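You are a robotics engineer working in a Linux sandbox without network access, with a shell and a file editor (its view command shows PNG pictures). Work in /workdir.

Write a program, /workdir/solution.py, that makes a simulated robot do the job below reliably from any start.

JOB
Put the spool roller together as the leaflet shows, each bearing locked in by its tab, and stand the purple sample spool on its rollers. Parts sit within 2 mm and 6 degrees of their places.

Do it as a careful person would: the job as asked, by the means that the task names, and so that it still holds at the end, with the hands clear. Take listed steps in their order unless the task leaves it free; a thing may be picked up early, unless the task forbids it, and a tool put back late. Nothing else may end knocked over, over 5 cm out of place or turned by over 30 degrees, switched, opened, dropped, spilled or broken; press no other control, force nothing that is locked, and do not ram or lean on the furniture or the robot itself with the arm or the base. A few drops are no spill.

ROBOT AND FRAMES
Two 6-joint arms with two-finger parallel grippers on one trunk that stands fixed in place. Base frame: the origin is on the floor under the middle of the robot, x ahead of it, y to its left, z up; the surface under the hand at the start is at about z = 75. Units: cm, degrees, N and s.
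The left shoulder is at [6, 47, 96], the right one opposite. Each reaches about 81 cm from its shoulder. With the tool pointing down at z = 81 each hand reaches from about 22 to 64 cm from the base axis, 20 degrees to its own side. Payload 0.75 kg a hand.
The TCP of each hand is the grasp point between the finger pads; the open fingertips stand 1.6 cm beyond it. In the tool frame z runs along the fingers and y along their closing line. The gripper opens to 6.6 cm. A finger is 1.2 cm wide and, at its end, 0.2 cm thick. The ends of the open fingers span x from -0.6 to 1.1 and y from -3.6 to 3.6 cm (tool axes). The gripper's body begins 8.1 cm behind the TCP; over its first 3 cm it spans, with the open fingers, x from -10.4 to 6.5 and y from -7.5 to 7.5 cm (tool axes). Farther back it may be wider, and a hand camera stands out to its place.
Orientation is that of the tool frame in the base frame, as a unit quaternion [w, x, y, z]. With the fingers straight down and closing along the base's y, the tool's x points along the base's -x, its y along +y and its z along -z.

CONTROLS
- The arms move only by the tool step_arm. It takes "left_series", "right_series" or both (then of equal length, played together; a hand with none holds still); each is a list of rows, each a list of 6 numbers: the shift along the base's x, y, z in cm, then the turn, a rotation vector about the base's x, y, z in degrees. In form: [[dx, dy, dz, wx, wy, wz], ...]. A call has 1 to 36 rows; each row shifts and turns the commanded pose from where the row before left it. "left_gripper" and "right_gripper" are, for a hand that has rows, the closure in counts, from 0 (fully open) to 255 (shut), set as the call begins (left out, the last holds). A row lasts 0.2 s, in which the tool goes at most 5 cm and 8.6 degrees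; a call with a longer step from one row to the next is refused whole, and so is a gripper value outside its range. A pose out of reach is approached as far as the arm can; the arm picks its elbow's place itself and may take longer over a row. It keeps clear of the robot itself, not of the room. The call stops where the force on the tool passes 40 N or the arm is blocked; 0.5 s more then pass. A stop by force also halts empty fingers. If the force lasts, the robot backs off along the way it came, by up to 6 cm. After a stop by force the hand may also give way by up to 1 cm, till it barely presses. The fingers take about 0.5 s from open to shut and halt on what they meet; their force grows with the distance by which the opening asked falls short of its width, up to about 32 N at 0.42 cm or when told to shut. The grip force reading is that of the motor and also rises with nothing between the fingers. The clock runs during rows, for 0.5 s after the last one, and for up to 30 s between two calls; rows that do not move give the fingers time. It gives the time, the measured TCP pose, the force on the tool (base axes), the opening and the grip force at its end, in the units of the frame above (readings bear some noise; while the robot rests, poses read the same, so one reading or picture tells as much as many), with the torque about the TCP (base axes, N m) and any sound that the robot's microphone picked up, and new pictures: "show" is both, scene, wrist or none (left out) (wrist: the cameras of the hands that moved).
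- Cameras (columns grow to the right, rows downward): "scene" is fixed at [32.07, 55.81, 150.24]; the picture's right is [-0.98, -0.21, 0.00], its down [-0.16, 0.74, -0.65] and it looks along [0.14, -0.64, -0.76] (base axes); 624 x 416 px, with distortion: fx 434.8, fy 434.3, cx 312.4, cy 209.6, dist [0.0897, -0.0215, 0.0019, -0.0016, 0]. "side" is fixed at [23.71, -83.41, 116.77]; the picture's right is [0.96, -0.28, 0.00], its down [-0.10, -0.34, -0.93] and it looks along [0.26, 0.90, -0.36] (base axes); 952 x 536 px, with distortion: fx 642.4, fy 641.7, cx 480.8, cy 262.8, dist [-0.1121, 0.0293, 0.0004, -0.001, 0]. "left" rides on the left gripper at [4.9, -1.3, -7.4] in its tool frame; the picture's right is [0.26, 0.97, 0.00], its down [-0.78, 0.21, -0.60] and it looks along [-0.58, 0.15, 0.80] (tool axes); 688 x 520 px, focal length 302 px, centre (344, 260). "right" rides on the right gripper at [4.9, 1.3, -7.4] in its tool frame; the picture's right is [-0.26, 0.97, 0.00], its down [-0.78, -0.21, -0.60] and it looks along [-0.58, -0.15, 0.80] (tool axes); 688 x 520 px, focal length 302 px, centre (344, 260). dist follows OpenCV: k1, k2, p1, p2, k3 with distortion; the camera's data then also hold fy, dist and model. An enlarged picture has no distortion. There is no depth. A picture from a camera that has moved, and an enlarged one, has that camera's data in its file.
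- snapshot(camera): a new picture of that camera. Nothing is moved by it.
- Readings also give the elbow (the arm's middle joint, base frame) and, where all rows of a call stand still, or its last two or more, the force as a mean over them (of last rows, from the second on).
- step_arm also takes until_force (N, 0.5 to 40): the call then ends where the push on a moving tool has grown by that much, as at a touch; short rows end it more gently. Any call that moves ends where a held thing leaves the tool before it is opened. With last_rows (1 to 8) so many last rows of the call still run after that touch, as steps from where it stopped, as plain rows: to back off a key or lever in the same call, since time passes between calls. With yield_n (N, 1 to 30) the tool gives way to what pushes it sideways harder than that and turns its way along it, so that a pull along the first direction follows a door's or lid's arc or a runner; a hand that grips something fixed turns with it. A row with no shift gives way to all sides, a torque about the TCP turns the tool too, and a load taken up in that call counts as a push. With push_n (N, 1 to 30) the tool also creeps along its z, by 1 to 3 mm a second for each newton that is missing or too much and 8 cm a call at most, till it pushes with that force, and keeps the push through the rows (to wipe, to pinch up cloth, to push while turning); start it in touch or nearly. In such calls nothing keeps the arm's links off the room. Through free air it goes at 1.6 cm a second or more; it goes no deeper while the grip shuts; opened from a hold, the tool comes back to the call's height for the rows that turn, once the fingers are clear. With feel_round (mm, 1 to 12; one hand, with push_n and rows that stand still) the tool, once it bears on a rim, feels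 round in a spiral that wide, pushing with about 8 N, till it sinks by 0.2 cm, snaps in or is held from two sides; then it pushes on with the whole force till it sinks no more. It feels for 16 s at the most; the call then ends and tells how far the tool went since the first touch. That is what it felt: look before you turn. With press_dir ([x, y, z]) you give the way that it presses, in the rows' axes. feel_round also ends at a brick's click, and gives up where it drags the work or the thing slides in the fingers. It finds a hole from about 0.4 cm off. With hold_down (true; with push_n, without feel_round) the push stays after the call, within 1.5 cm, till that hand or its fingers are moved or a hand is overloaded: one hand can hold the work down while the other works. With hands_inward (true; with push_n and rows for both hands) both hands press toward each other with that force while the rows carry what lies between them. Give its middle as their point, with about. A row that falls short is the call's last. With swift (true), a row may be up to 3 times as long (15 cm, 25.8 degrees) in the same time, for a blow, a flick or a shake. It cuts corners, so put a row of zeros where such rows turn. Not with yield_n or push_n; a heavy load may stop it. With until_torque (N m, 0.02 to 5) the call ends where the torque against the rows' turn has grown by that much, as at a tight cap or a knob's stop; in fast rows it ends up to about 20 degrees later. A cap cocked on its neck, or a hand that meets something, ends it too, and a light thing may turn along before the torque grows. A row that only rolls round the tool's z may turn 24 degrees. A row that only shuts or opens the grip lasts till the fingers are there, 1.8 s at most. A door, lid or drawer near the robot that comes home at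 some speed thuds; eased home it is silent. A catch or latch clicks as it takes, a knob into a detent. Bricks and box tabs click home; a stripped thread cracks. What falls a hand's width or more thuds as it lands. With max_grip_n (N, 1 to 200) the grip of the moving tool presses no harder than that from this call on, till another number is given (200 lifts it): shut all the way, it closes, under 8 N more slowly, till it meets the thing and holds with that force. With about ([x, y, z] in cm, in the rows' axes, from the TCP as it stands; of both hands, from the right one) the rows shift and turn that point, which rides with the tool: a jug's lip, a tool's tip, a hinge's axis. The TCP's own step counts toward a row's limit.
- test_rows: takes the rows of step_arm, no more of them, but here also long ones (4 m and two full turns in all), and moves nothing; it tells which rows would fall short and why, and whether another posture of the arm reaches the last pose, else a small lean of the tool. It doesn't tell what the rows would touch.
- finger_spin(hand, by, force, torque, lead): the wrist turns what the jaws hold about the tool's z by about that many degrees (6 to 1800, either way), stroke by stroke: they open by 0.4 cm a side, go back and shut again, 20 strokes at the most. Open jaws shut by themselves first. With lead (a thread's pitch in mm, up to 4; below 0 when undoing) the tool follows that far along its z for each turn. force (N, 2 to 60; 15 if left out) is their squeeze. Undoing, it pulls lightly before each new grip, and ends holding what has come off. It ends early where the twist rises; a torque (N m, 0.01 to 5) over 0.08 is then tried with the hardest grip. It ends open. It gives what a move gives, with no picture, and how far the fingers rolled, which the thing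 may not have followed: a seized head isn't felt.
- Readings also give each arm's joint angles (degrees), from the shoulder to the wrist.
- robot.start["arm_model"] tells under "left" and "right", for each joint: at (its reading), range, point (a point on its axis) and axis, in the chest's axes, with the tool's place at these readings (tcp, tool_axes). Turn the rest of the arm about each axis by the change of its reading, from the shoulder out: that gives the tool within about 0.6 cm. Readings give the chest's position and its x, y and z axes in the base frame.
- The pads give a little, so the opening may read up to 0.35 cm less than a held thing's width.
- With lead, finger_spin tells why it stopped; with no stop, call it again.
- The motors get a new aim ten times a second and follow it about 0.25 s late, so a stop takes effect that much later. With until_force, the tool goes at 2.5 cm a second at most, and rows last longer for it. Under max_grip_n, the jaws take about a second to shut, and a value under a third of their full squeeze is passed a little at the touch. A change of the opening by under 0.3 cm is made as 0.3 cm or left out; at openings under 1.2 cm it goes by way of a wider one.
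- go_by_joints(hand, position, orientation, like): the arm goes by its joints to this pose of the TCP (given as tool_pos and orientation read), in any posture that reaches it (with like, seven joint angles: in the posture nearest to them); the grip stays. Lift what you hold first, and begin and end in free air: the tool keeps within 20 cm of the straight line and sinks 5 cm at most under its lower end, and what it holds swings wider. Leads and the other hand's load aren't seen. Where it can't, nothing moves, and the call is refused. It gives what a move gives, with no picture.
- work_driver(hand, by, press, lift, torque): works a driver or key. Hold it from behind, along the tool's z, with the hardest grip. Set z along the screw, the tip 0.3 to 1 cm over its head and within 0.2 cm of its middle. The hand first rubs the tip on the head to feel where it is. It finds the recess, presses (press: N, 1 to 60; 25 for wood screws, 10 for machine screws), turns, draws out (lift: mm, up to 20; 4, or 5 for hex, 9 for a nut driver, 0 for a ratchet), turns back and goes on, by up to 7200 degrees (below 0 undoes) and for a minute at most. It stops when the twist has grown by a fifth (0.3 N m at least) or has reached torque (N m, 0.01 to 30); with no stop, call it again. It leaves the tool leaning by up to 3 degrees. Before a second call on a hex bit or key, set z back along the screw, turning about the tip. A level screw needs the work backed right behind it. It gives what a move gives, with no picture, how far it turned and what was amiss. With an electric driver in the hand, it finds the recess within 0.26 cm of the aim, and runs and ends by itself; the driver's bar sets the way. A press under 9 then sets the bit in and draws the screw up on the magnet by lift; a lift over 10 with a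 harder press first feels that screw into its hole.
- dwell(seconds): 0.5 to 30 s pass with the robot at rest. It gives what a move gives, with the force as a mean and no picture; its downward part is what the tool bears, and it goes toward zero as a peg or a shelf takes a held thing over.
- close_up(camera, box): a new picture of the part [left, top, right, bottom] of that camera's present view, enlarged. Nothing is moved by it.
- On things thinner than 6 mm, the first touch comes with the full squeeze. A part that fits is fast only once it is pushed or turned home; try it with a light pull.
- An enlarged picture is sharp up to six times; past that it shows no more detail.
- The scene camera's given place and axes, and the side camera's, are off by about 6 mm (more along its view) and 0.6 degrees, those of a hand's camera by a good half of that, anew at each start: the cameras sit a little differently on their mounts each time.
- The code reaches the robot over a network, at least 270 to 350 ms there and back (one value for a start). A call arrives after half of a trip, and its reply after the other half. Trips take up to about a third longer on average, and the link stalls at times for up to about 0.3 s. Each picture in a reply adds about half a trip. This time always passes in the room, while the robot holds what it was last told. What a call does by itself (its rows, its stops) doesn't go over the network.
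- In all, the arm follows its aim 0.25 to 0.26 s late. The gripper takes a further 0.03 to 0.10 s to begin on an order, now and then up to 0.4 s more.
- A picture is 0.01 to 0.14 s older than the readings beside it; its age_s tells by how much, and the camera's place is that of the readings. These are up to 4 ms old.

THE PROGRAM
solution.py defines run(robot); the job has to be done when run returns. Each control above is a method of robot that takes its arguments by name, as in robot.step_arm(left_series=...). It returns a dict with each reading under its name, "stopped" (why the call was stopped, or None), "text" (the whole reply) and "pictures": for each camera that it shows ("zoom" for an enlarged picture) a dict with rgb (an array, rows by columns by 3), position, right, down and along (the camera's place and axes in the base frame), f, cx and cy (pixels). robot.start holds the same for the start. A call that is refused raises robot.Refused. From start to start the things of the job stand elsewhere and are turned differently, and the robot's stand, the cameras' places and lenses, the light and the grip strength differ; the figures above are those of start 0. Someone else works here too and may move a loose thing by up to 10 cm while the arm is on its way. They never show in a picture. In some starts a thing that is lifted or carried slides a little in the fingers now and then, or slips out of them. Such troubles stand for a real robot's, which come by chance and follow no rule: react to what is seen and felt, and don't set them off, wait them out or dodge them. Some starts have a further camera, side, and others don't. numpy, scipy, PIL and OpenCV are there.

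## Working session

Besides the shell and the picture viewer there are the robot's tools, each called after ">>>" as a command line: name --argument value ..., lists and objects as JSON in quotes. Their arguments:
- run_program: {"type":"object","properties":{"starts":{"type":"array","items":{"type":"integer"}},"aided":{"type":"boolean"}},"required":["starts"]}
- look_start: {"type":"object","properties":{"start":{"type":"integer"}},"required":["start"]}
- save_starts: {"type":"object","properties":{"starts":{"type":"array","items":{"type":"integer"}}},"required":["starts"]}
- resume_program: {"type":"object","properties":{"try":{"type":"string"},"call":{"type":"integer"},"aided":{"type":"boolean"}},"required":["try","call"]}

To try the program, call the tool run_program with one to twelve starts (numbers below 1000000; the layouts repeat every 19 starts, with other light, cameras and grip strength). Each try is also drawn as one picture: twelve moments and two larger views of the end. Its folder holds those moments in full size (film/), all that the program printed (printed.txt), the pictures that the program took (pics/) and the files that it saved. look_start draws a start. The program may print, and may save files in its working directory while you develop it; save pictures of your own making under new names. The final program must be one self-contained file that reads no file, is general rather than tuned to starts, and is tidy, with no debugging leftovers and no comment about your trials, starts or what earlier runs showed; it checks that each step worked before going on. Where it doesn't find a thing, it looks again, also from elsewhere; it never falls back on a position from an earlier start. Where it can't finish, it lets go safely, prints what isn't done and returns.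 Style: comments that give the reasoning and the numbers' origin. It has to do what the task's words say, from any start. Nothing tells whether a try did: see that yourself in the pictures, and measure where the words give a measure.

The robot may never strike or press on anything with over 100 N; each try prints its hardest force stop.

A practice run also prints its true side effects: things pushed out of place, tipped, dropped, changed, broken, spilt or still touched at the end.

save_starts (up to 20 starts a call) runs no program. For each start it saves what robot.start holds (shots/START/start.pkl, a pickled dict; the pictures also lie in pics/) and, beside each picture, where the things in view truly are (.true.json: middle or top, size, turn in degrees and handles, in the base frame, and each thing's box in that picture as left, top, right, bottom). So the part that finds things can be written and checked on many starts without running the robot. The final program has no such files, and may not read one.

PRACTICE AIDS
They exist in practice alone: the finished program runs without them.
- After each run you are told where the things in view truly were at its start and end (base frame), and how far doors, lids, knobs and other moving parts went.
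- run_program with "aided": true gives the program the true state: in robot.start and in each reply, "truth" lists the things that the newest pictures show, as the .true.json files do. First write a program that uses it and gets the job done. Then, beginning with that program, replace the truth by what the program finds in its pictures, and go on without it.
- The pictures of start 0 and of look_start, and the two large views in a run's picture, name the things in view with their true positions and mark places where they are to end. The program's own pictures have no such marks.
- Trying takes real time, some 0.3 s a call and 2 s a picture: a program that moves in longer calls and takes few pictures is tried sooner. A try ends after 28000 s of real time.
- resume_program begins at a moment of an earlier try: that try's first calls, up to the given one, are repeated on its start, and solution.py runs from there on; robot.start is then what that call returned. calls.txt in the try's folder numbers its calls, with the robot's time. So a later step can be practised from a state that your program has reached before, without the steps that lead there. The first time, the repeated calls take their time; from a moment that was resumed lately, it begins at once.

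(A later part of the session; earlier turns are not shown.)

```bash
cd /workdir/dev; cat src/30_arm*
```

```text
UPPER_ARM, FOREARM, HAND = 30.594, 30.0, 20.0
ELBOW_BEND = 11.31
DOWN = np.diag([-1.0, 1.0, -1.0])
OPEN, PAD_X = 6.6, 0.35
PAD = np.array([PAD_X, 0, 1.2])
VIEW, FOCAL = np.array([688, 520]), 302.3
STIFFNESS = np.array([43, 265, 227, 78, 37, 10.4]) * 100 * RAD
DEAD_BAND = np.array([0.2, 0.72, 0.43, 0.1, 0.1, 0.3])
WEIGHT = np.array([[0, 0, 0, 0], [1.0, 0.46, 0.09, 0], [0, 0.62, 0, 0], [0, 0, 0.63, 0], [0, 0, 0.52, 0], [0, 0, 0, -0.23]])


class Stopped(Exception):
    """A move ended early."""


def play(orders, gap=None):
    """Send joint aims, a row each, to one arm or to both: orders is {arm: aims}."""
    rows = {arm: arm.rows(aims) for arm, aims in orders.items()}
    grips = {} if gap is None else {arm.name + '_gripper': round(255 * (1 - min(gap, OPEN) / OPEN)) for arm in orders}
    first = next(iter(orders))
    for i in range(0, len(rows[first]), 36):
        reply = first.robot.step_arm(**{arm.name + '_series': rows[arm][i:i + 36] for arm in orders}, **grips)
        for arm, aims in orders.items():
            arm.read(reply)
            arm.aim = aims[:i + 36][-1]
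        if reply['stopped']:
            for arm in orders:
                arm.take_aim()
            raise Stopped(reply['stopped'])
        # Friction alone shows as up to 15 N, and no step here needs more than 10 N besides.
        if max(norm(arm.force) for arm in orders) > 28:
            raise Stopped('the hand presses on something')


class Arm:
    """One arm, moved in true poses: its readings are corrected by what its camera has seen."""

    def __init__(self, robot, name):
        self.robot, self.name = robot, name
        self.side = 1 if name == 'left' else -1
        self.shoulder = np.array([6.0, 47.0 * self.side, 96.0])
        self.signs = np.array([-self.side, 1, 1, -self.side, 1, -self.side])
        self.read(robot.start)
        self.aim, self.way = self.q.copy(), np.zeros(6)
        self.sag, self.empty_sag = np.zeros(6), np.zeros(6)
        self.held, self.hold, self.grasp = None, None, None
        self.drawn_mount = inv(self.read_pose) @ camera_pose(robot.start['pictures'][name])
        self.set_errors(np.zeros(18))

    def set_errors(self, errors):
        """Offsets of the six joints, of the arm's foot (a nudge) and of the camera on its mount."""
        self.errors = errors
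        self.foot = nudge(pose(at=self.shoulder), errors[6:12]) @ pose(at=-self.shoulder)
        self.mount = nudge(self.drawn_mount, errors[12:])

    def links(self, q):
        """The tool's pose by the drawing, with each joint's axis and a point on it."""
        a = q * self.signs
        turned = rot((0, 0, a[0]))
        forearm = turned @ rot((0, a[1] + a[2], 0))
        rolled = forearm @ rot((0, 0, a[3]))
        R = rolled @ rot((0, a[4], 0)) @ rot((0, 0, a[5]))
        elbow = self.shoulder + UPPER_ARM * (turned @ rot((0, a[1] + ELBOW_BEND, 0)))[:, 2]
        wrist = elbow + FOREARM * forearm[:, 2]
        axes = np.array([UP, turned[:, 1], turned[:, 1], forearm[:, 2], rolled[:, 1], R[:, 2]])
        points = np.array([self.shoulder, self.shoulder, elbow, wrist, wrist, wrist])
        return pose(R, wrist + HAND * R[:, 2]), axes * self.signs[:, None], points

    def solve(self, T, least_bend=0.0):
        """The joint angles (elbow up) of a pose by the drawing; the arm stretches out if too far."""
        x, y, z = T[:3, 3] - HAND * T[:3, 2] - self.shoulder
        cos = (x * x + y * y + z * z - UPPER_ARM ** 2 - FOREARM ** 2) / (2 * UPPER_ARM * FOREARM)
        bend = max(least_bend * RAD, math.acos(min(1.0, max(-1.0, cos))))
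        heading = math.atan2(y, x)
        rise = math.atan2(math.hypot(x, y), z) - math.atan2(
            FOREARM * math.sin(bend), UPPER_ARM + FOREARM * math.cos(bend))
        M = (rot((0, 0, heading / RAD)) @ rot((0, (rise + bend) / RAD, 0))).T @ T[:3, :3]
        q = np.array([heading, rise, bend, math.atan2(M[1, 2], M[0, 2]),
                      math.acos(min(1.0, max(-1.0, M[2, 2]))), math.atan2(M[2, 1], -M[2, 0])])
        return q / RAD * self.signs + [0, -ELBOW_BEND, ELBOW_BEND, 0, 0, 0]

    def tool_at(self, q):
        return self.foot @ self.links(q + self.errors[:6])[0]

    def joints_for(self, T):
        return self.solve(inv(self.foot) @ T, 15) - self.errors[:6]

    def room(self, T):
        """By how many degrees the joints keep inside their working ranges at this pose."""
        q = self.joints_for(T)
        stretch = norm(T[:3, 3] - HAND * T[:3, 2] - carry(self.foot, self.shoulder))
        return min(np.min(q - [-60, -60, 0, -110, 18, -168]), np.min([130, 67, 160, 110, 121, 168] - q),
                   6 * (59.8 - stretch))

    @property
    def tool(self):
        return self.tool_at(self.q)

    def read(self, reply):
        w, *v = reply[self.name + '_orientation']
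        turn = unit(np.array(v)) * 2 * math.atan2(norm(v), w) / RAD
        self.read_pose = pose(turn, reply[self.name + '_tool_pos'])
        self.q = self.solve(self.read_pose)
        self.gap = reply[self.name + '_finger_gap']
        self.force = np.array(reply[self.name + '_contact_force'])
        self.reply = reply

    def rows(self, aims):
        poses = [self.links(q)[0] for q in [self.aim, *aims]]
        return [apart(b, a).tolist() for a, b in zip(poses, poses[1:])]

    def take_aim(self):
        """Give the arm its own pose as its aim, so that the aim is known again."""
        self.aim, self.way = self.q.copy(), np.zeros(6)
        self.read(self.robot.go_by_joints(hand=self.name, position=list(self.reply[self.name + '_tool_pos']),
                                          orientation=list(self.reply[self.name + '_orientation'])))

    def droop(self, q):
        """How far the aims must lead the joints to carry the arm's weight."""
        T, axes, points = self.links(q)
        levers = np.array([unit(points[2] - points[1]), unit(points[3] - points[2]), T[:3, 2], T[:3, 0]])
        return self.sag + (axes * (WEIGHT @ np.cross(levers, UP))).sum(1)

    def take_up_slack(self, way, aim):
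        """The aim, moved across each joint's dead band to the side that the joint is to go."""
        before, self.way = self.way, np.clip(way, -1, 1)
        return aim + DEAD_BAND * (self.way - before)

    def pressing(self, T, force, rows=3):
        """Aims that lead to T and beyond it by as much as makes the soft joints push with that force."""
        q = self.joints_for(T)
        _, axes, points = self.links(q)
        bend = np.cross(axes, carry(T, PAD) - points) @ force / STIFFNESS
        start = self.take_up_slack((q - self.q) / 0.1 + bend / DEAD_BAND, self.aim)
        goal = q + self.droop(q) + bend + DEAD_BAND * self.way
        return [start + (goal - start) * i / rows for i in range(rows + 1)]

    def press(self, force):
        play({self: self.pressing(self.tool, force)})

    def follow(self, path, speed=2.5, rest=2, learn=0.25, gap=None):
        """Move through joint angles in free air, at most speed cm a row, and learn the sag."""
        aims, before, last = [], self.q, self.aim
        for q in path:
            ready = self.take_up_slack((q - before) / 0.1, last)
            if not aims and speed <= 1.5:
                # Else the joints would set off one by one, and the hand stray by up to 4 mm.
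                aims, last = [ready], ready
            goal = q + self.droop(q) + DEAD_BAND * self.way
            step = apart(self.links(goal)[0], self.links(last)[0])
            n = math.ceil(max(norm(step[:3]) / speed, np.abs(goal - last).max() / (2.4 * speed),
                              norm(step[3:]) / 6.5, 1e-6))
            aims += [last + (goal - last) * (i + 1) / n for i in range(n)]
            start, before, last = before, q, goal
        play({self: aims + [last] * rest}, gap)
        slack = self.aim - self.q - self.droop(self.q)
        if learn and np.abs(slack).max() > 4:
            self.take_aim()
            raise Stopped(f'the {self.name} arm is held back')
        moved = np.abs(self.q - start) > 0.12
        expected = np.where(moved, DEAD_BAND * np.sign(self.q - start), np.clip(slack, -DEAD_BAND, DEAD_BAND))
        self.sag += (slack - expected) * learn

    def line(self, T, start=None):
        """Joint angles along the straight way to T."""
        start = self.tool if start is None else start
        step = apart(T, start)
        n = math.ceil(max(norm(step[:3]) / 2.0, norm(step[3:]) / 5, 1e-6))
        return [self.joints_for(nudge(start, step * (i + 1) / n)) for i in range(n)]

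    def move(self, T, **options):
        self.follow(self.line(T), **options)

    def glide(self, *poses, speed=0.25):
        """Move slowly through these poses, on a way where the tool may touch something."""
        path = [q for a, b in zip((self.tool, *poses), poses) for q in self.line(b, a)]
        self.follow(path, speed, rest=1, learn=0)

    def settle(self, T, point=PAD):
        """Correct until a point of the tool is where it would be at T; the joints scatter by 1 mm."""
        for _ in range(3):
            if norm((carry(self.tool, point) - carry(T, point)) * [1, 1, 0.6]) < 0.1:
                break
            self.follow([self.joints_for(T)], rest=1)

    def grip(self, gap):
        play({self: [self.aim] * 4}, gap)

    def take_up(self, thing, grasp, hold):
        """Note that the hand has a thing, at the pose hold in the tool's axes."""
        self.held, self.grasp, self.hold, self.empty_sag = thing, grasp, hold, self.sag.copy()

    def put_off(self):
        """Note that the hand bears its thing no more."""
        self.held.T, self.held, self.sag = self.tool @ self.hold, None, self.empty_sag

    def fingers(self, T=None, gap=None):
        """The fingers as (shape, pose), with the tool at T."""
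        T, gap = self.tool if T is None else T, self.gap if gap is None else gap
        return [(shape, T @ pose(at=(0, side * gap / 2, 0))) for side, shape in FINGERS.items()]

    def bulk(self, T):
        """The gripper's body and the forearm as (shape, pose), with the tool at T."""
        _, axes, points = self.links(self.joints_for(T) + self.errors[:6])
        along = unit(points[3] - points[2])
        forearm = self.foot @ pose(np.array([np.cross(axes[2], along), axes[2], along]).T, points[2])
        return [(PALM, T), (FOREARM_BODY, forearm)]

    def load(self, T):
        return [(self.held.shape, T @ self.hold)] if self.held else []

    def body(self, T, gap):
        return self.fingers(T, gap) + self.bulk(T) + self.load(T)

    def sight(self, point, turn, tilt):
        """A way from point to the camera: tilt off the vertical, and turned inward from the way to the shoulder."""
        x, y, _ = self.shoulder - point
        return rot((0, 0, math.atan2(y, x) / RAD + self.side * turn)) @ rot((0, tilt, 0)) @ UP

    def picture(self, point=None, radius=None):
        """A picture of the whole view, or an enlarged one of that radius round a point."""
        if point is None:
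            reply = self.robot.snapshot(camera=self.name)
        else:
            x, y, z = carry(inv(self.tool @ self.mount), point)
            z = max(z, 1.0)
            half = VIEW / 2 * np.clip(radius * FOCAL / z / (VIEW[1] / 2), 1 / 6, 1)
            middle = np.clip(VIEW / 2 + np.array([x, y]) * FOCAL / z, half, VIEW - half)
            reply = self.robot.close_up(camera=self.name, box=[round(v) for v in (*(middle - half), *(middle + half))])
        raw, = reply['pictures'].values()
        # The arm creeps a little between calls; the camera's given place tells how far.
        self.q = self.solve(camera_pose(raw) @ inv(self.drawn_mount))
        return Picture(raw, self.tool @ self.mount, self.fingers() + self.load(self.tool))
```

```bash
cd /workdir/dev; cat src/40_vision* src/50_kinds* src/60_calib*
```

```text
LOOSE = spread([0.5, 0.5, 0.4, 6, 6, 6])
ORANGE, GREEN, BLUE, PURPLE = (4, 32), (100, 155), (205, 247), (247, 305)


def camera_pose(raw):
    return pose(rotvec(np.array([raw['right'], raw['down'], raw['along']], float).T), raw['position'])


class View:
    """What a hand camera sees from a pose; f and centre are those of the picture, in pixels."""

    def __init__(self, camera, f=FOCAL, centre=VIEW / 2):
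        self.camera, self.f, self.centre = camera, f, centre

    def project(self, points):
        p = carry(inv(self.camera), points)
        return p[..., :2] / np.maximum(p[..., 2:], 0.1) * self.f + self.centre

    def rays(self, pixels):
        flat = (np.asarray(pixels) - self.centre) / self.f
        return np.concatenate([flat, np.ones(flat.shape[:-1] + (1,))], -1) @ self.camera[:3, :3].T

    def on_level(self, pixels, z):
        rays = self.rays(pixels)
        return self.camera[:3, 3] + rays * (z - self.camera[2, 3]) / np.minimum(rays[..., 2:], -1e-3)

    def scale(self, point):
        """Pixels a centimetre at that place."""
        return self.f / max(1.0, (point - self.camera[:3, 3]) @ self.camera[:3, 2])

    def hidden(self, points, others):
        hidden = np.zeros(len(points), bool)
        for shape, T in others:
            back = inv(T)
            hidden |= shape.hides(carry(back, self.camera[:3, 3]), carry(back, points))
        return hidden

    def outline(self, shape, T, others=(), most=2000):
        """The edge points in view, their pixels and the edges' normals in the picture."""
        points, tangents, outward = (a[::1 + len(a) // most] for a in shape.edges(carry(inv(T), self.camera[:3, 3])))
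        outside, ahead, points = (carry(T, p) for p in (points + 0.03 * outward, points + 1e-3 * tangents, points))
        pixels = self.project(points)
        along = self.project(ahead) - pixels
        # An edge that points at the camera has no direction to speak of.
        seen = np.linalg.norm(along, axis=1) > 0.25e-3 * self.scale(carry(T, shape.centre))
        seen &= (pixels > 3).all(1) & (pixels < VIEW - 4).all(1)
        seen[seen] = ~self.hidden(outside[seen], [(shape, T), *others])
        return points[seen], pixels[seen], unit(along[seen])[:, ::-1] * [-1, 1]

    def in_view(self, shape, T, others):
        """The share of the shape's outline that is in the picture and not hidden by others."""
        points, _, outward = shape.edges(carry(inv(T), self.camera[:3, 3]))
        points = carry(T, (points + 0.03 * outward)[::3])
        points = points[~self.hidden(points, [(shape, T)])]
        pixels = self.project(points)
        share = np.mean((pixels > 3).all(1) & (pixels < VIEW - 4).all(1) & ~self.hidden(points, others))
        if shape.face is None:
            return share
        # Seen edge on, a bearing is a mirror between two lines; its face shows well from 25 degrees on.
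        return share * min(1.0, abs(T[:3, :3] @ shape.face @ unit(T[:3, 3] - self.camera[:3, 3])) / 0.42)


class Picture(View):
    """A hand camera's picture, with the camera's true pose and the fingers in front of it."""

    def __init__(self, raw, camera, fingers):
        super().__init__(camera, raw['f'], np.array([raw['cx'], raw['cy']]))
        self.rgb, self.fingers = raw['rgb'], fingers
        # The root evens out the contrast of edges on dark and on bright things.
        self.image = np.sqrt(self.rgb.astype(np.float32) + 4)

    def steps(self, pixels, normals, reach, kind):
        """Places and strengths of the colour steps along each normal, within reach pixels."""
        offsets = np.arange(-reach, reach + 1.0)
        lines = pixels[:, None] + offsets[:, None] * normals[:, None] - 0.5
        along = (normals[:, ::-1] * [1, -1])[:, None]
        profile = sum(cv2.remap(self.image, (lines + k * along).astype(np.float32), None, cv2.INTER_LINEAR,
                                borderMode=cv2.BORDER_REPLICATE) for k in (-1.7, 0, 1.7)) / 3
        slope = np.linalg.norm(gaussian_filter1d(profile, 1.0, axis=1, order=1, mode='nearest'), axis=2)
        left, middle, right = slope[:, :-2], slope[:, 1:-1], slope[:, 2:]
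        exact = 0.5 * (left - right) / np.minimum(left - 2 * middle + right, -1e-6)
        peak = (middle > left) & (middle >= right) & (middle > 0.07)
        strengths = np.minimum(middle, 0.8) * peak
        if kind and kind.colour in (GREEN, BLUE):
            # Where a small part's colour ends, it is the part's edge and not one behind it.
            inside = cv2.remap(self.colour(kind), lines.astype(np.float32), None, cv2.INTER_LINEAR)
            inside = np.pad(inside, ((0, 0), (2, 2)), 'edge')
            strengths *= 1 + 1.5 * np.abs(inside[:, 6:] - inside[:, :-6])
        return offsets[1:-1] + np.clip(exact, -0.5, 0.5), strengths

    def fit(self, shape, T, cov, others=(), reach=10.0, kind=None):
        """Lay the shape's edges on the picture's, with T and cov as what is known beforehand.

        Gives the pose, what the picture tells of it (an information matrix) and the share of
        the edge points that lie on an edge.
        """
        known, prior = T, np.linalg.inv(cov)
        info, share = np.zeros((6, 6)), 0.0
        for width in np.geomspace(reach, 1.2, 2 + round(2.5 * math.log(reach))):
            points, pixels, normals = self.outline(shape, T, others)
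            if len(points) < 12:
                return T, np.zeros((6, 6)), 0.0
            p = carry(inv(self.camera), points)
            pull = np.c_[normals, -(normals * p[:, :2]).sum(1) / p[:, 2]] * self.f / p[:, 2:]
            pull = pull @ self.camera[:3, :3].T
            J = np.c_[pull, np.cross(points - T[:3, 3], pull) * RAD]
            places, strengths = self.steps(pixels, normals, int(2.5 * width) + 3, kind)
            off, step, rows = apart(T, known), np.zeros(6), np.arange(len(J))
            for _ in range(5):
                weights = strengths * np.exp(-0.5 * ((places - (J @ step)[:, None]) / width) ** 2)
                best = weights.argmax(1)
                weight, place = weights[rows, best] / width ** 2, places[rows, best]
                info = J.T @ (J * weight[:, None])
                step = np.linalg.solve(info + prior, J.T @ (weight * place) - prior @ off)
            T = nudge(T, step)
            share = np.mean((np.abs(place - J @ step) < 1.5) & (strengths[rows, best] > 0.1))
        return T, info, share

    @functools.lru_cache(8)
    def maps(self, kind, shrink):
        """How well the picture shows an edge in each of eight directions, and the kind's colour."""
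        small = cv2.resize(self.image, None, fx=shrink, fy=shrink, interpolation=cv2.INTER_AREA)
        dx, dy = (cv2.Sobel(small, cv2.CV_32F, a, 1 - a) / 8 for a in (1, 0))
        maps = []
        for turn in np.arange(8) * np.pi / 8:
            across = np.linalg.norm(dx * math.cos(turn) + dy * math.sin(turn), axis=2)
            along = np.linalg.norm(dx * math.sin(turn) - dy * math.cos(turn), axis=2)
            edge = np.clip((across - 1.2 * along) / 0.35, 0, 1)
            maps.append(cv2.blur(cv2.dilate(edge, np.ones((3, 3))), (3, 3)) - 0.5 * cv2.blur(edge, (15, 15)))
        maps.append(cv2.resize(self.colour(kind), small.shape[1::-1], interpolation=cv2.INTER_AREA))
        return np.array(maps, np.float32)

    @functools.lru_cache(8)
    def colour(self, kind):
        """Where the picture has the colour of this kind of part, from 0 to 1."""
        smooth = cv2.blur(self.rgb, (3, 3))
        hue, saturation, value = cv2.split(cv2.cvtColor(smooth, cv2.COLOR_RGB2HSV_FULL).astype(np.float32))
        if kind.colour == 'black':
            return np.float32(value < 0.55 * np.percentile(value, 85))
        if kind.colour == 'white':
            # The bench and the trays are yellowish, whatever the camera's colour cast.
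            blue, bright = (smooth[..., 2] + 12.0) / (smooth[..., 1] + 12.0), value > 0.5 * np.percentile(value, 85)
            return np.float32(np.clip((blue - np.median(blue[bright])) / 0.05, 0, 1) * bright * (saturation < 90))
        if kind.colour == 'red':
            # A seal is so dark in the shade that only a lead of red over equal green and blue is left.
            red, green, blue = cv2.split(smooth.astype(np.float32))
            return np.clip((red - green - 1.5 * np.abs(green - blue) - 1) / (0.35 * red + 4), 0, 1)
        low, high = kind.colour
        # Glare pales a face. Orange gets no allowance for that: the floor of the room is a pale orange.
        least = 110 - 0.25 * value * (kind.colour != ORANGE)
        return np.float32(((hue * 360 / 256 - low) % 360 < high - low) & (saturation > least) & (value > 20))

    def spots(self, kind, T, others=()):
        """The pixels at which a part at T must show its colour."""
        points = carry(T, kind.spots)
        pixels = self.project(points[~self.hidden(points, [*others] + [(kind.shape, T)] * kind.painted)])
        return pixels[((pixels > 0) & (pixels < VIEW - 1)).all(1)]

    def coloured(self, kind, T, others=(), unseen=0.0):
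        x, y = self.spots(kind, T, others).astype(int).T
        return self.colour(kind)[y, x].mean() if len(x) > 2 else unseen

    def spill(self, kind, T, others):
        """How much of a band 1.5 mm outside the part's silhouette has its colour too."""
        _, pixels, normals = self.outline(kind.shape, T, others, 300)
        width = max(3.0, 0.15 * self.scale(carry(T, kind.shape.centre)))
        band = np.vstack([pixels + width * normals, pixels - width * normals])
        band = band[((band > 0) & (band < VIEW - 1)).all(1)]
        alike = [(kind.shape, T), *self.fingers] + [body for body in others if body[0] is kind.shape]
        x, y = band[~self.hidden(self.camera[:3, 3] + 99 * self.rays(band), alike)].astype(int).T
        return self.colour(kind)[y, x].sum() / (len(x) + 1)

    def merit(self, kind, fit, others):
        """How good a fit is: edges alone can't tell a face of a part from the whole of it."""
        T, _, share = fit
        return share + 0.3 * self.coloured(kind, T, others) - 0.5 * self.spill(kind, T, others)

    def search(self, kind, poses, reach, others=()):
        """These poses with scores, each shifted by up to reach cm to where edges and colour agree."""
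        shape = kind.shape
        scale = self.scale(carry(poses[0], shape.centre))
        shrink = min(1.0, 1.25 ** round(math.log(kind.detail / scale, 1.25)))
        maps = self.maps(kind, shrink)
        r = math.ceil(reach * scale * shrink)
        limit = np.array(maps.shape[:0:-1]) - 1
        windows = np.lib.stride_tricks.sliding_window_view(np.pad(maps, ((0, 0), (r, r), (r, r))),
                                                           (2 * r + 1, 2 * r + 1), axis=(1, 2))
        found = []
        for T in poses:
            _, pixels, normals = self.outline(shape, T, others, 250)
            spots = self.spots(kind, T, others)
            if len(pixels) < 25:
                continue
            ways = np.round(np.arctan2(normals[:, 1], normals[:, 0]) / (np.pi / 8)).astype(int) % 8
            (x, y), (u, v) = (np.clip(p * shrink, 0, limit).astype(int).T for p in (pixels, spots))
            score = windows[ways, y, x].sum(0) / (len(x) + 8) + 0.5 * windows[8, v, u].sum(0) / (len(u) + 1)
            shift = (np.array(np.unravel_index(score.argmax(), score.shape)[::-1]) - r) / shrink
            middle = carry(T, shape.centre)
            found.append((score.max(), shifted(T, self.on_level(self.project(middle) + shift, middle[2]) - middle)))
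        return sorted(found, key=lambda f: -f[0])

    def candidates(self, kind):
        """The pixels at which such a part is likely: where its colour gathers."""
        height = TRAY_FLOOR + kind.height / 2
        scale = self.scale(self.on_level(self.centre, height))
        amount = cv2.GaussianBlur(self.colour(kind), (0, 0), min(25.0, 0.25 * kind.shape.radius * scale))
        pixels = []
        for _ in range(120):
            y, x = np.unravel_index(amount.argmax(), amount.shape)
            if amount[y, x] < kind.least_colour:
                break
            pixels.append(np.array([x, y]))
            size = kind.shape.radius * self.scale(self.on_level(pixels[-1], height))
            cv2.circle(amount, (int(x), int(y)), max(3, int(0.9 * size)), 0, -1)
        return pixels

    def best_fit(self, kind, starts, cov, others):
        """The best fit from several poses. The size of a thing tells its distance only to about 1 %."""
        shape, fits = kind.shape, []
        for T in starts:
            width = np.clip(0.3 * self.scale(carry(T, shape.centre)), 4, 14)
            fits.append(self.fit(shape, T, cov, others, width, kind))
        T, info, share = max(fits, key=lambda fit: self.merit(kind, fit, others))
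        sight = np.r_[carry(T, shape.centre) - self.camera[:3, 3], 0, 0, 0]
        return T, blurred(info, spread([0.01] * 3 + [0.1] * 3) + np.outer(sight, sight) * 0.01 ** 2), share

    def match(self, kind, poses, reach, others, tries=4):
        """Search round these poses and fit the best few."""
        found = [T for _, T in self.search(kind, poses, reach, self.fingers)[:tries]]
        return self.best_fit(kind, found + poses[:1], LOOSE, others)

    def shows(self, kind, T, share, others, view):
        """Whether a fit is to be believed: by its edges, its colour and how much of the part is in view."""
        return (share >= SURE and self.in_view(kind.shape, T, others) >= view
                and self.coloured(kind, T, others) >= (0.25 if kind.painted else 0.45)
                and (kind.colour not in (GREEN, BLUE) or self.spill(kind, T, others) < 0.2))


class Kind:
    """A kind of part: its shape, its colour and the ways in which it can rest on a floor."""

    def __init__(self, name, shape, rests, colour, detail, spots=None, least_colour=0.3):
        self.name, self.shape, self.colour, self.detail = name, shape, colour, detail
        self.least_colour, self.height = least_colour, shape.high[2] - shape.low[2]
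        # The colour shows at spots on the surface or, if the part is all of that colour, throughout.
        grid = np.random.default_rng(0).uniform(shape.low, shape.high, (1000, 3))
        self.inside = grid[shape.distance(grid) < -0.05][:60]
        self.painted = spots is not None
        self.spots = spots if self.painted else self.inside
        self.rests = []
        for turn, period in rests:
            points = carry(pose(turn), shape.skin)
            self.rests.append((pose(turn, -np.r_[(rot(turn) @ shape.centre)[:2], points[:, 2].min()]), period))

    def settled(self, T, floor):
        """The pose nearest to T in which the part rests on that floor."""
        up = T[:3, :3] @ min((rest[2, :3] for rest, _ in self.rests), key=lambda up: angle(up, T[2, :3]))
        T = about(carry(T, self.shape.centre), unit(np.cross(up, UP)) * angle(up, UP)) @ T
        return shifted(T, UP * (floor - carry(T, self.shape.points)[:, 2].min()))

    def overlaps(self, T, bodies):
        """Whether the part at T would share much of its room with one of the bodies."""
        return any(np.mean(shape.distance(carry(inv(U) @ T, self.inside)) < 0) > 0.3 for shape, U in bodies)

    def poses(self, place, step=12, rests=None):
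        return [pose((0, 0, yaw), place) @ rest for rest, period in self.rests[:rests] for yaw in np.arange(0, period, step)]


FRAME = Kind('frame', frame_shape(), [((0, 0, 0), 360), ((90, 0, 0), 360), ((-90, 0, 0), 360)], ORANGE, 7)
ROLLER = Kind('roller', roller_shape(), [((0, 0, 0), 180)], 'white', 9)
BEARING = Kind('bearing', bearing_shape(), [((0, 0, 0), 180), ((90, 0, 0), 1)], 'red', 18,
               np.vstack([lift('y', polygon(0, 0.76, 16), y) for y in (-0.36, 0.36)]), 0.04)
TAB = Kind('tab', tab_shape(), [((79.3, 0, 0), 360), ((0, 0, 0), 180), ((180, 0, 0), 180)], BLUE, 12)
GUIDE = Kind('guide', guide_shape(), [((0, 0, 0), 180), ((0, 90, 0), 360), ((84, 0, 0), 360)], GREEN, 12)
SPOOL = Kind('spool', spool_shape(), [((0, 0, 0), 180), ((90, 0, 0), 1)], PURPLE, 5,
             np.vstack([lift('y', polygon(0, 5.75, 24), y) for y in (-1.4, 0, 1.4)]))
BASE = Kind('base', base_shape(), [((0, 0, 0), 360)], 'black', 6)
FRAME_HOLDER = holder_shape(5.25, 0.6, 0.3, 0.8)
TRAY, TRAY_Y = tray_shape(), 13.02
SURE = 0.7
PARTS = {FRAME: 2, SPOOL: 1, BASE: 1, TAB: 4, GUIDE: 1, ROLLER: 2, BEARING: 4}
# What is fixed on a tray: (shape, x, y), from the holder of its frame, with y toward the tray's middle.
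ON_BOTH = [(FRAME_HOLDER, 0, 0), (TRAY, 0, TRAY_Y), (rails_shape(0.85, 1.25, 3.5, 0.25), 6.2, 9.02),
           *[(holder_shape(0.8, 0.37, 0.3, 0.35), x, 6.02) for x in (0, -5)],
           *[(holder_shape(1.53, 0.18, 0.3, 0.8), x, 10.82) for x in (0, -5.5)]]
FIXTURES = [[(shape, pose(at=(x * side, y, 0))) for shape, x, y in ON_BOTH + [own]]
            for side, own in ((1, (holder_shape(0.57, 0.68, 0.28, 0.67), 0, 21.02)),
                              (-1, (rails_shape(2.35, 2.85, 3.0, 0.5), 0, 21.82)))]


def grasp_pose(point, closing, ahead, depth):
    """The tool's pose with the middle of its pads on point and its tips depth beyond that."""
    R = np.array([np.cross(closing, ahead), closing, ahead]).T
    return pose(R, point - R @ (PAD_X, 0, 1.6 - depth))


Grasp = collections.namedtuple('Grasp', 'pose width gap cost')


def fan(point, closing, width, depth, leans, cost=0.0, slacks=(0.9, 0.5), ahead=-UP, flipped=0.0):
    """Grasps on one pair of faces that lean about the closing line, the camera on either side."""
    return [Grasp(grasp_pose(np.array(point), m * closing, rot(closing * lean) @ ahead, depth), width, width + slack,
                  cost + 1.5 * i + flipped * (m < 0))
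            for lean in leans for m in (1, -1) for i, slack in enumerate(slacks)]


GRASPS = {
    BASE: fan((0, 0, 1.0), Y, 6.06, 0.3, (0, -15, 15), 0, [0.54]) + fan((0, 0, 1.15), Y, 6.06, 0.25, (-30, 30, -42, 42), 0, [0.54]),
    FRAME: fan((0, 0, 4.4), Y, 1.13, 0.55, [0], 0, [1.2]) + fan((0, 0, 4.75), Y, 1.13, 0.45, (-12, 12), 0.5, [1.2])
    + [g for x in (-1.45, 1.45) for g in fan((x, 0.31, 4.5), Y, 1.76, 0.6, (-35, -20, 20, 35), 1.5, [1.2])]
    + [g for x in (-4.3, 4.3) for g in fan((x, 0, 4.7), X, 1.78, 0.35, (-45, 45), 6, [0.4])],
    ROLLER: fan((0, 0, 0), X, 1.8, 0.45, (0, 12, 24, 36)),
    BEARING: fan((0, 0.5, 0), X, 2.2, 0.35, (-25, -32), flipped=5) + fan((0, 0.4, 0), X, 2.2, 0.25, (-45, -55), 2)
    + fan((0, 0, 0.5), Y, 0.7, 0.3, [0], 1) + fan((0, 0.15, 0), X, 2.2, 0.3, (-90, -75), 3),
    TAB: fan((0, 0, 3.1), X, 2.2, 0.35, (0, 15)) + fan((0, 0, 3.25), X, 2.2, 0.25, (30, 40, 50, 60))
    + fan((0, 0, 3.35), X, 2.2, 0.25, (75, 90, 105, 120)) + fan((0, 0, 3.0), Y, 1.2, 0.4, (0, 15, 30), 0.3)
    + [g for lean in (-35, -20, 0, 20, 35) for g in fan((0.3 * np.sign(lean), 0.17 + 0.5 * abs(math.sin(lean * RAD)), 3.0), UP, 1.2, 0, [lean], 2, [1.0], -Y)],
    GUIDE: fan((0, 0, 3.75), X, 1.0, 0.6, (0, 15, 30, 45)) + fan((0, 0, 3.6), Y, 2.0, 0.35, (0, 15, 30, 45), 1),
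    SPOOL: fan((0, 0, 5.4), Y, 5.0, 0.9, (0, 15, 30, 42), 0, [1.6]),
}
FLIPS = [np.eye(4), pose((0, 0, 180))]
SPINS = [pose((0, spin, 0)) @ flip for spin in range(-180, 180, 12) for flip in FLIPS]
TURNS = {BASE: FLIPS[:1], FRAME: FLIPS[:1], ROLLER: SPINS, BEARING: SPINS, TAB: FLIPS, GUIDE: FLIPS, SPOOL: FLIPS}


class Thing:
    """A part at pose T. Once it is built in, seat is its pose on the base."""

    def __init__(self, kind, T):
        self.kind, self.shape, self.T, self.seat = kind, kind.shape, T, None
        self.tried = []

    @property
    def centre(self):
        return carry(self.T, self.shape.centre)


def joined(kind, members):
    """Several (shape, pose) as a kind of their own, to be sought by the colour of kind."""
    group = copy.copy(kind)
    group.shape = Group(members)
    group.spots = np.vstack([np.zeros((0, 3))] + [carry(T, kind.spots) for shape, T in members if shape is kind.shape])
    return group


ERROR_SIGMAS = np.array([1.5, 1, 1, 2.5, 2.5, 2, 0.6, 0.6, 1.0, 0.4, 0.4, 0.4, 0.25, 0.25, 0.3, 0.4, 0.4, 0.4])


def swing(axes, points, place):
    """The nudges, as columns, that a degree about each of these axes gives to a thing at place."""
    return np.vstack([np.cross(axes, place - points).T * RAD, np.transpose(axes)])


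class Calibration:
    """Finds both arms' errors from many views of things that stand still (least squares)."""

    def __init__(self, arms):
        self.arms = arms
        self.marks, self.views = [], []

    def add_mark(self, T):
        """A thing whose height and tilt are known, as it rests on a floor."""
        self.marks.append([T, T])
        return len(self.marks) - 1

    def add_view(self, arm, mark, camera, T, info, slack):
        """Note a fit; mark None stands for the arm's own fingers, which belong at its tool."""
        back = np.kron(np.eye(2), camera[:3, :3])
        self.views.append((arm, arm.q.copy(), mark, inv(camera) @ T, back.T @ blurred(info, slack) @ back))

    def solve(self):
        """Gives each view's misfit, in deviations."""
        sigmas = np.r_[ERROR_SIGMAS, ERROR_SIGMAS, [9, 9, 0.03, 0.4, 0.4, 20] * len(self.marks)]
        for _ in range(4):
            off = np.concatenate([arm.errors for arm in self.arms] + [apart(*mark) for mark in self.marks])
            A, b, misfits = np.diag(sigmas ** -2.0), -off / sigmas ** 2, []
            for arm, q, mark, seen, info in self.views:
                tool, axes, points = arm.links(q + arm.errors[:6])
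                tool = arm.foot @ tool
                camera = tool @ arm.mount
                T, J = camera @ seen, np.zeros((6, len(sigmas)))
                mine = J[:, 18 * self.arms.index(arm):]
                mine[:3, 12:15] = tool[:3, :3]
                mine[:, 15:18] = swing(tool[:3, :3].T, camera[:3, 3], T[:3, 3])
                if mark is not None:
                    mine[:, :6] = swing(axes, points, T[:3, 3])
                    mine[:3, 6:9] = np.eye(3)
                    mine[:, 9:12] = swing(np.eye(3), arm.shoulder, T[:3, 3])
                    J[:, 36 + 6 * mark:42 + 6 * mark] = -np.eye(6)
                miss = apart(T, tool if mark is None else self.marks[mark][0])
                turn = np.kron(np.eye(2), camera[:3, :3])
                weight = turn @ info @ turn.T
                misfits.append(math.sqrt(max(0, miss @ weight @ miss) / 6))
                weight = weight / (1 + (misfits[-1] / 2) ** 2)
                A += J.T @ weight @ J
                b -= J.T @ weight @ miss
            step = np.linalg.solve(A, b)
            for i, arm in enumerate(self.arms):
                arm.set_errors(arm.errors + step[18 * i:18 * i + 18])
            for mark, move in zip(self.marks, step[36:].reshape(-1, 6)):
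                mark[0] = nudge(mark[0], move)
        return np.array(misfits)
```

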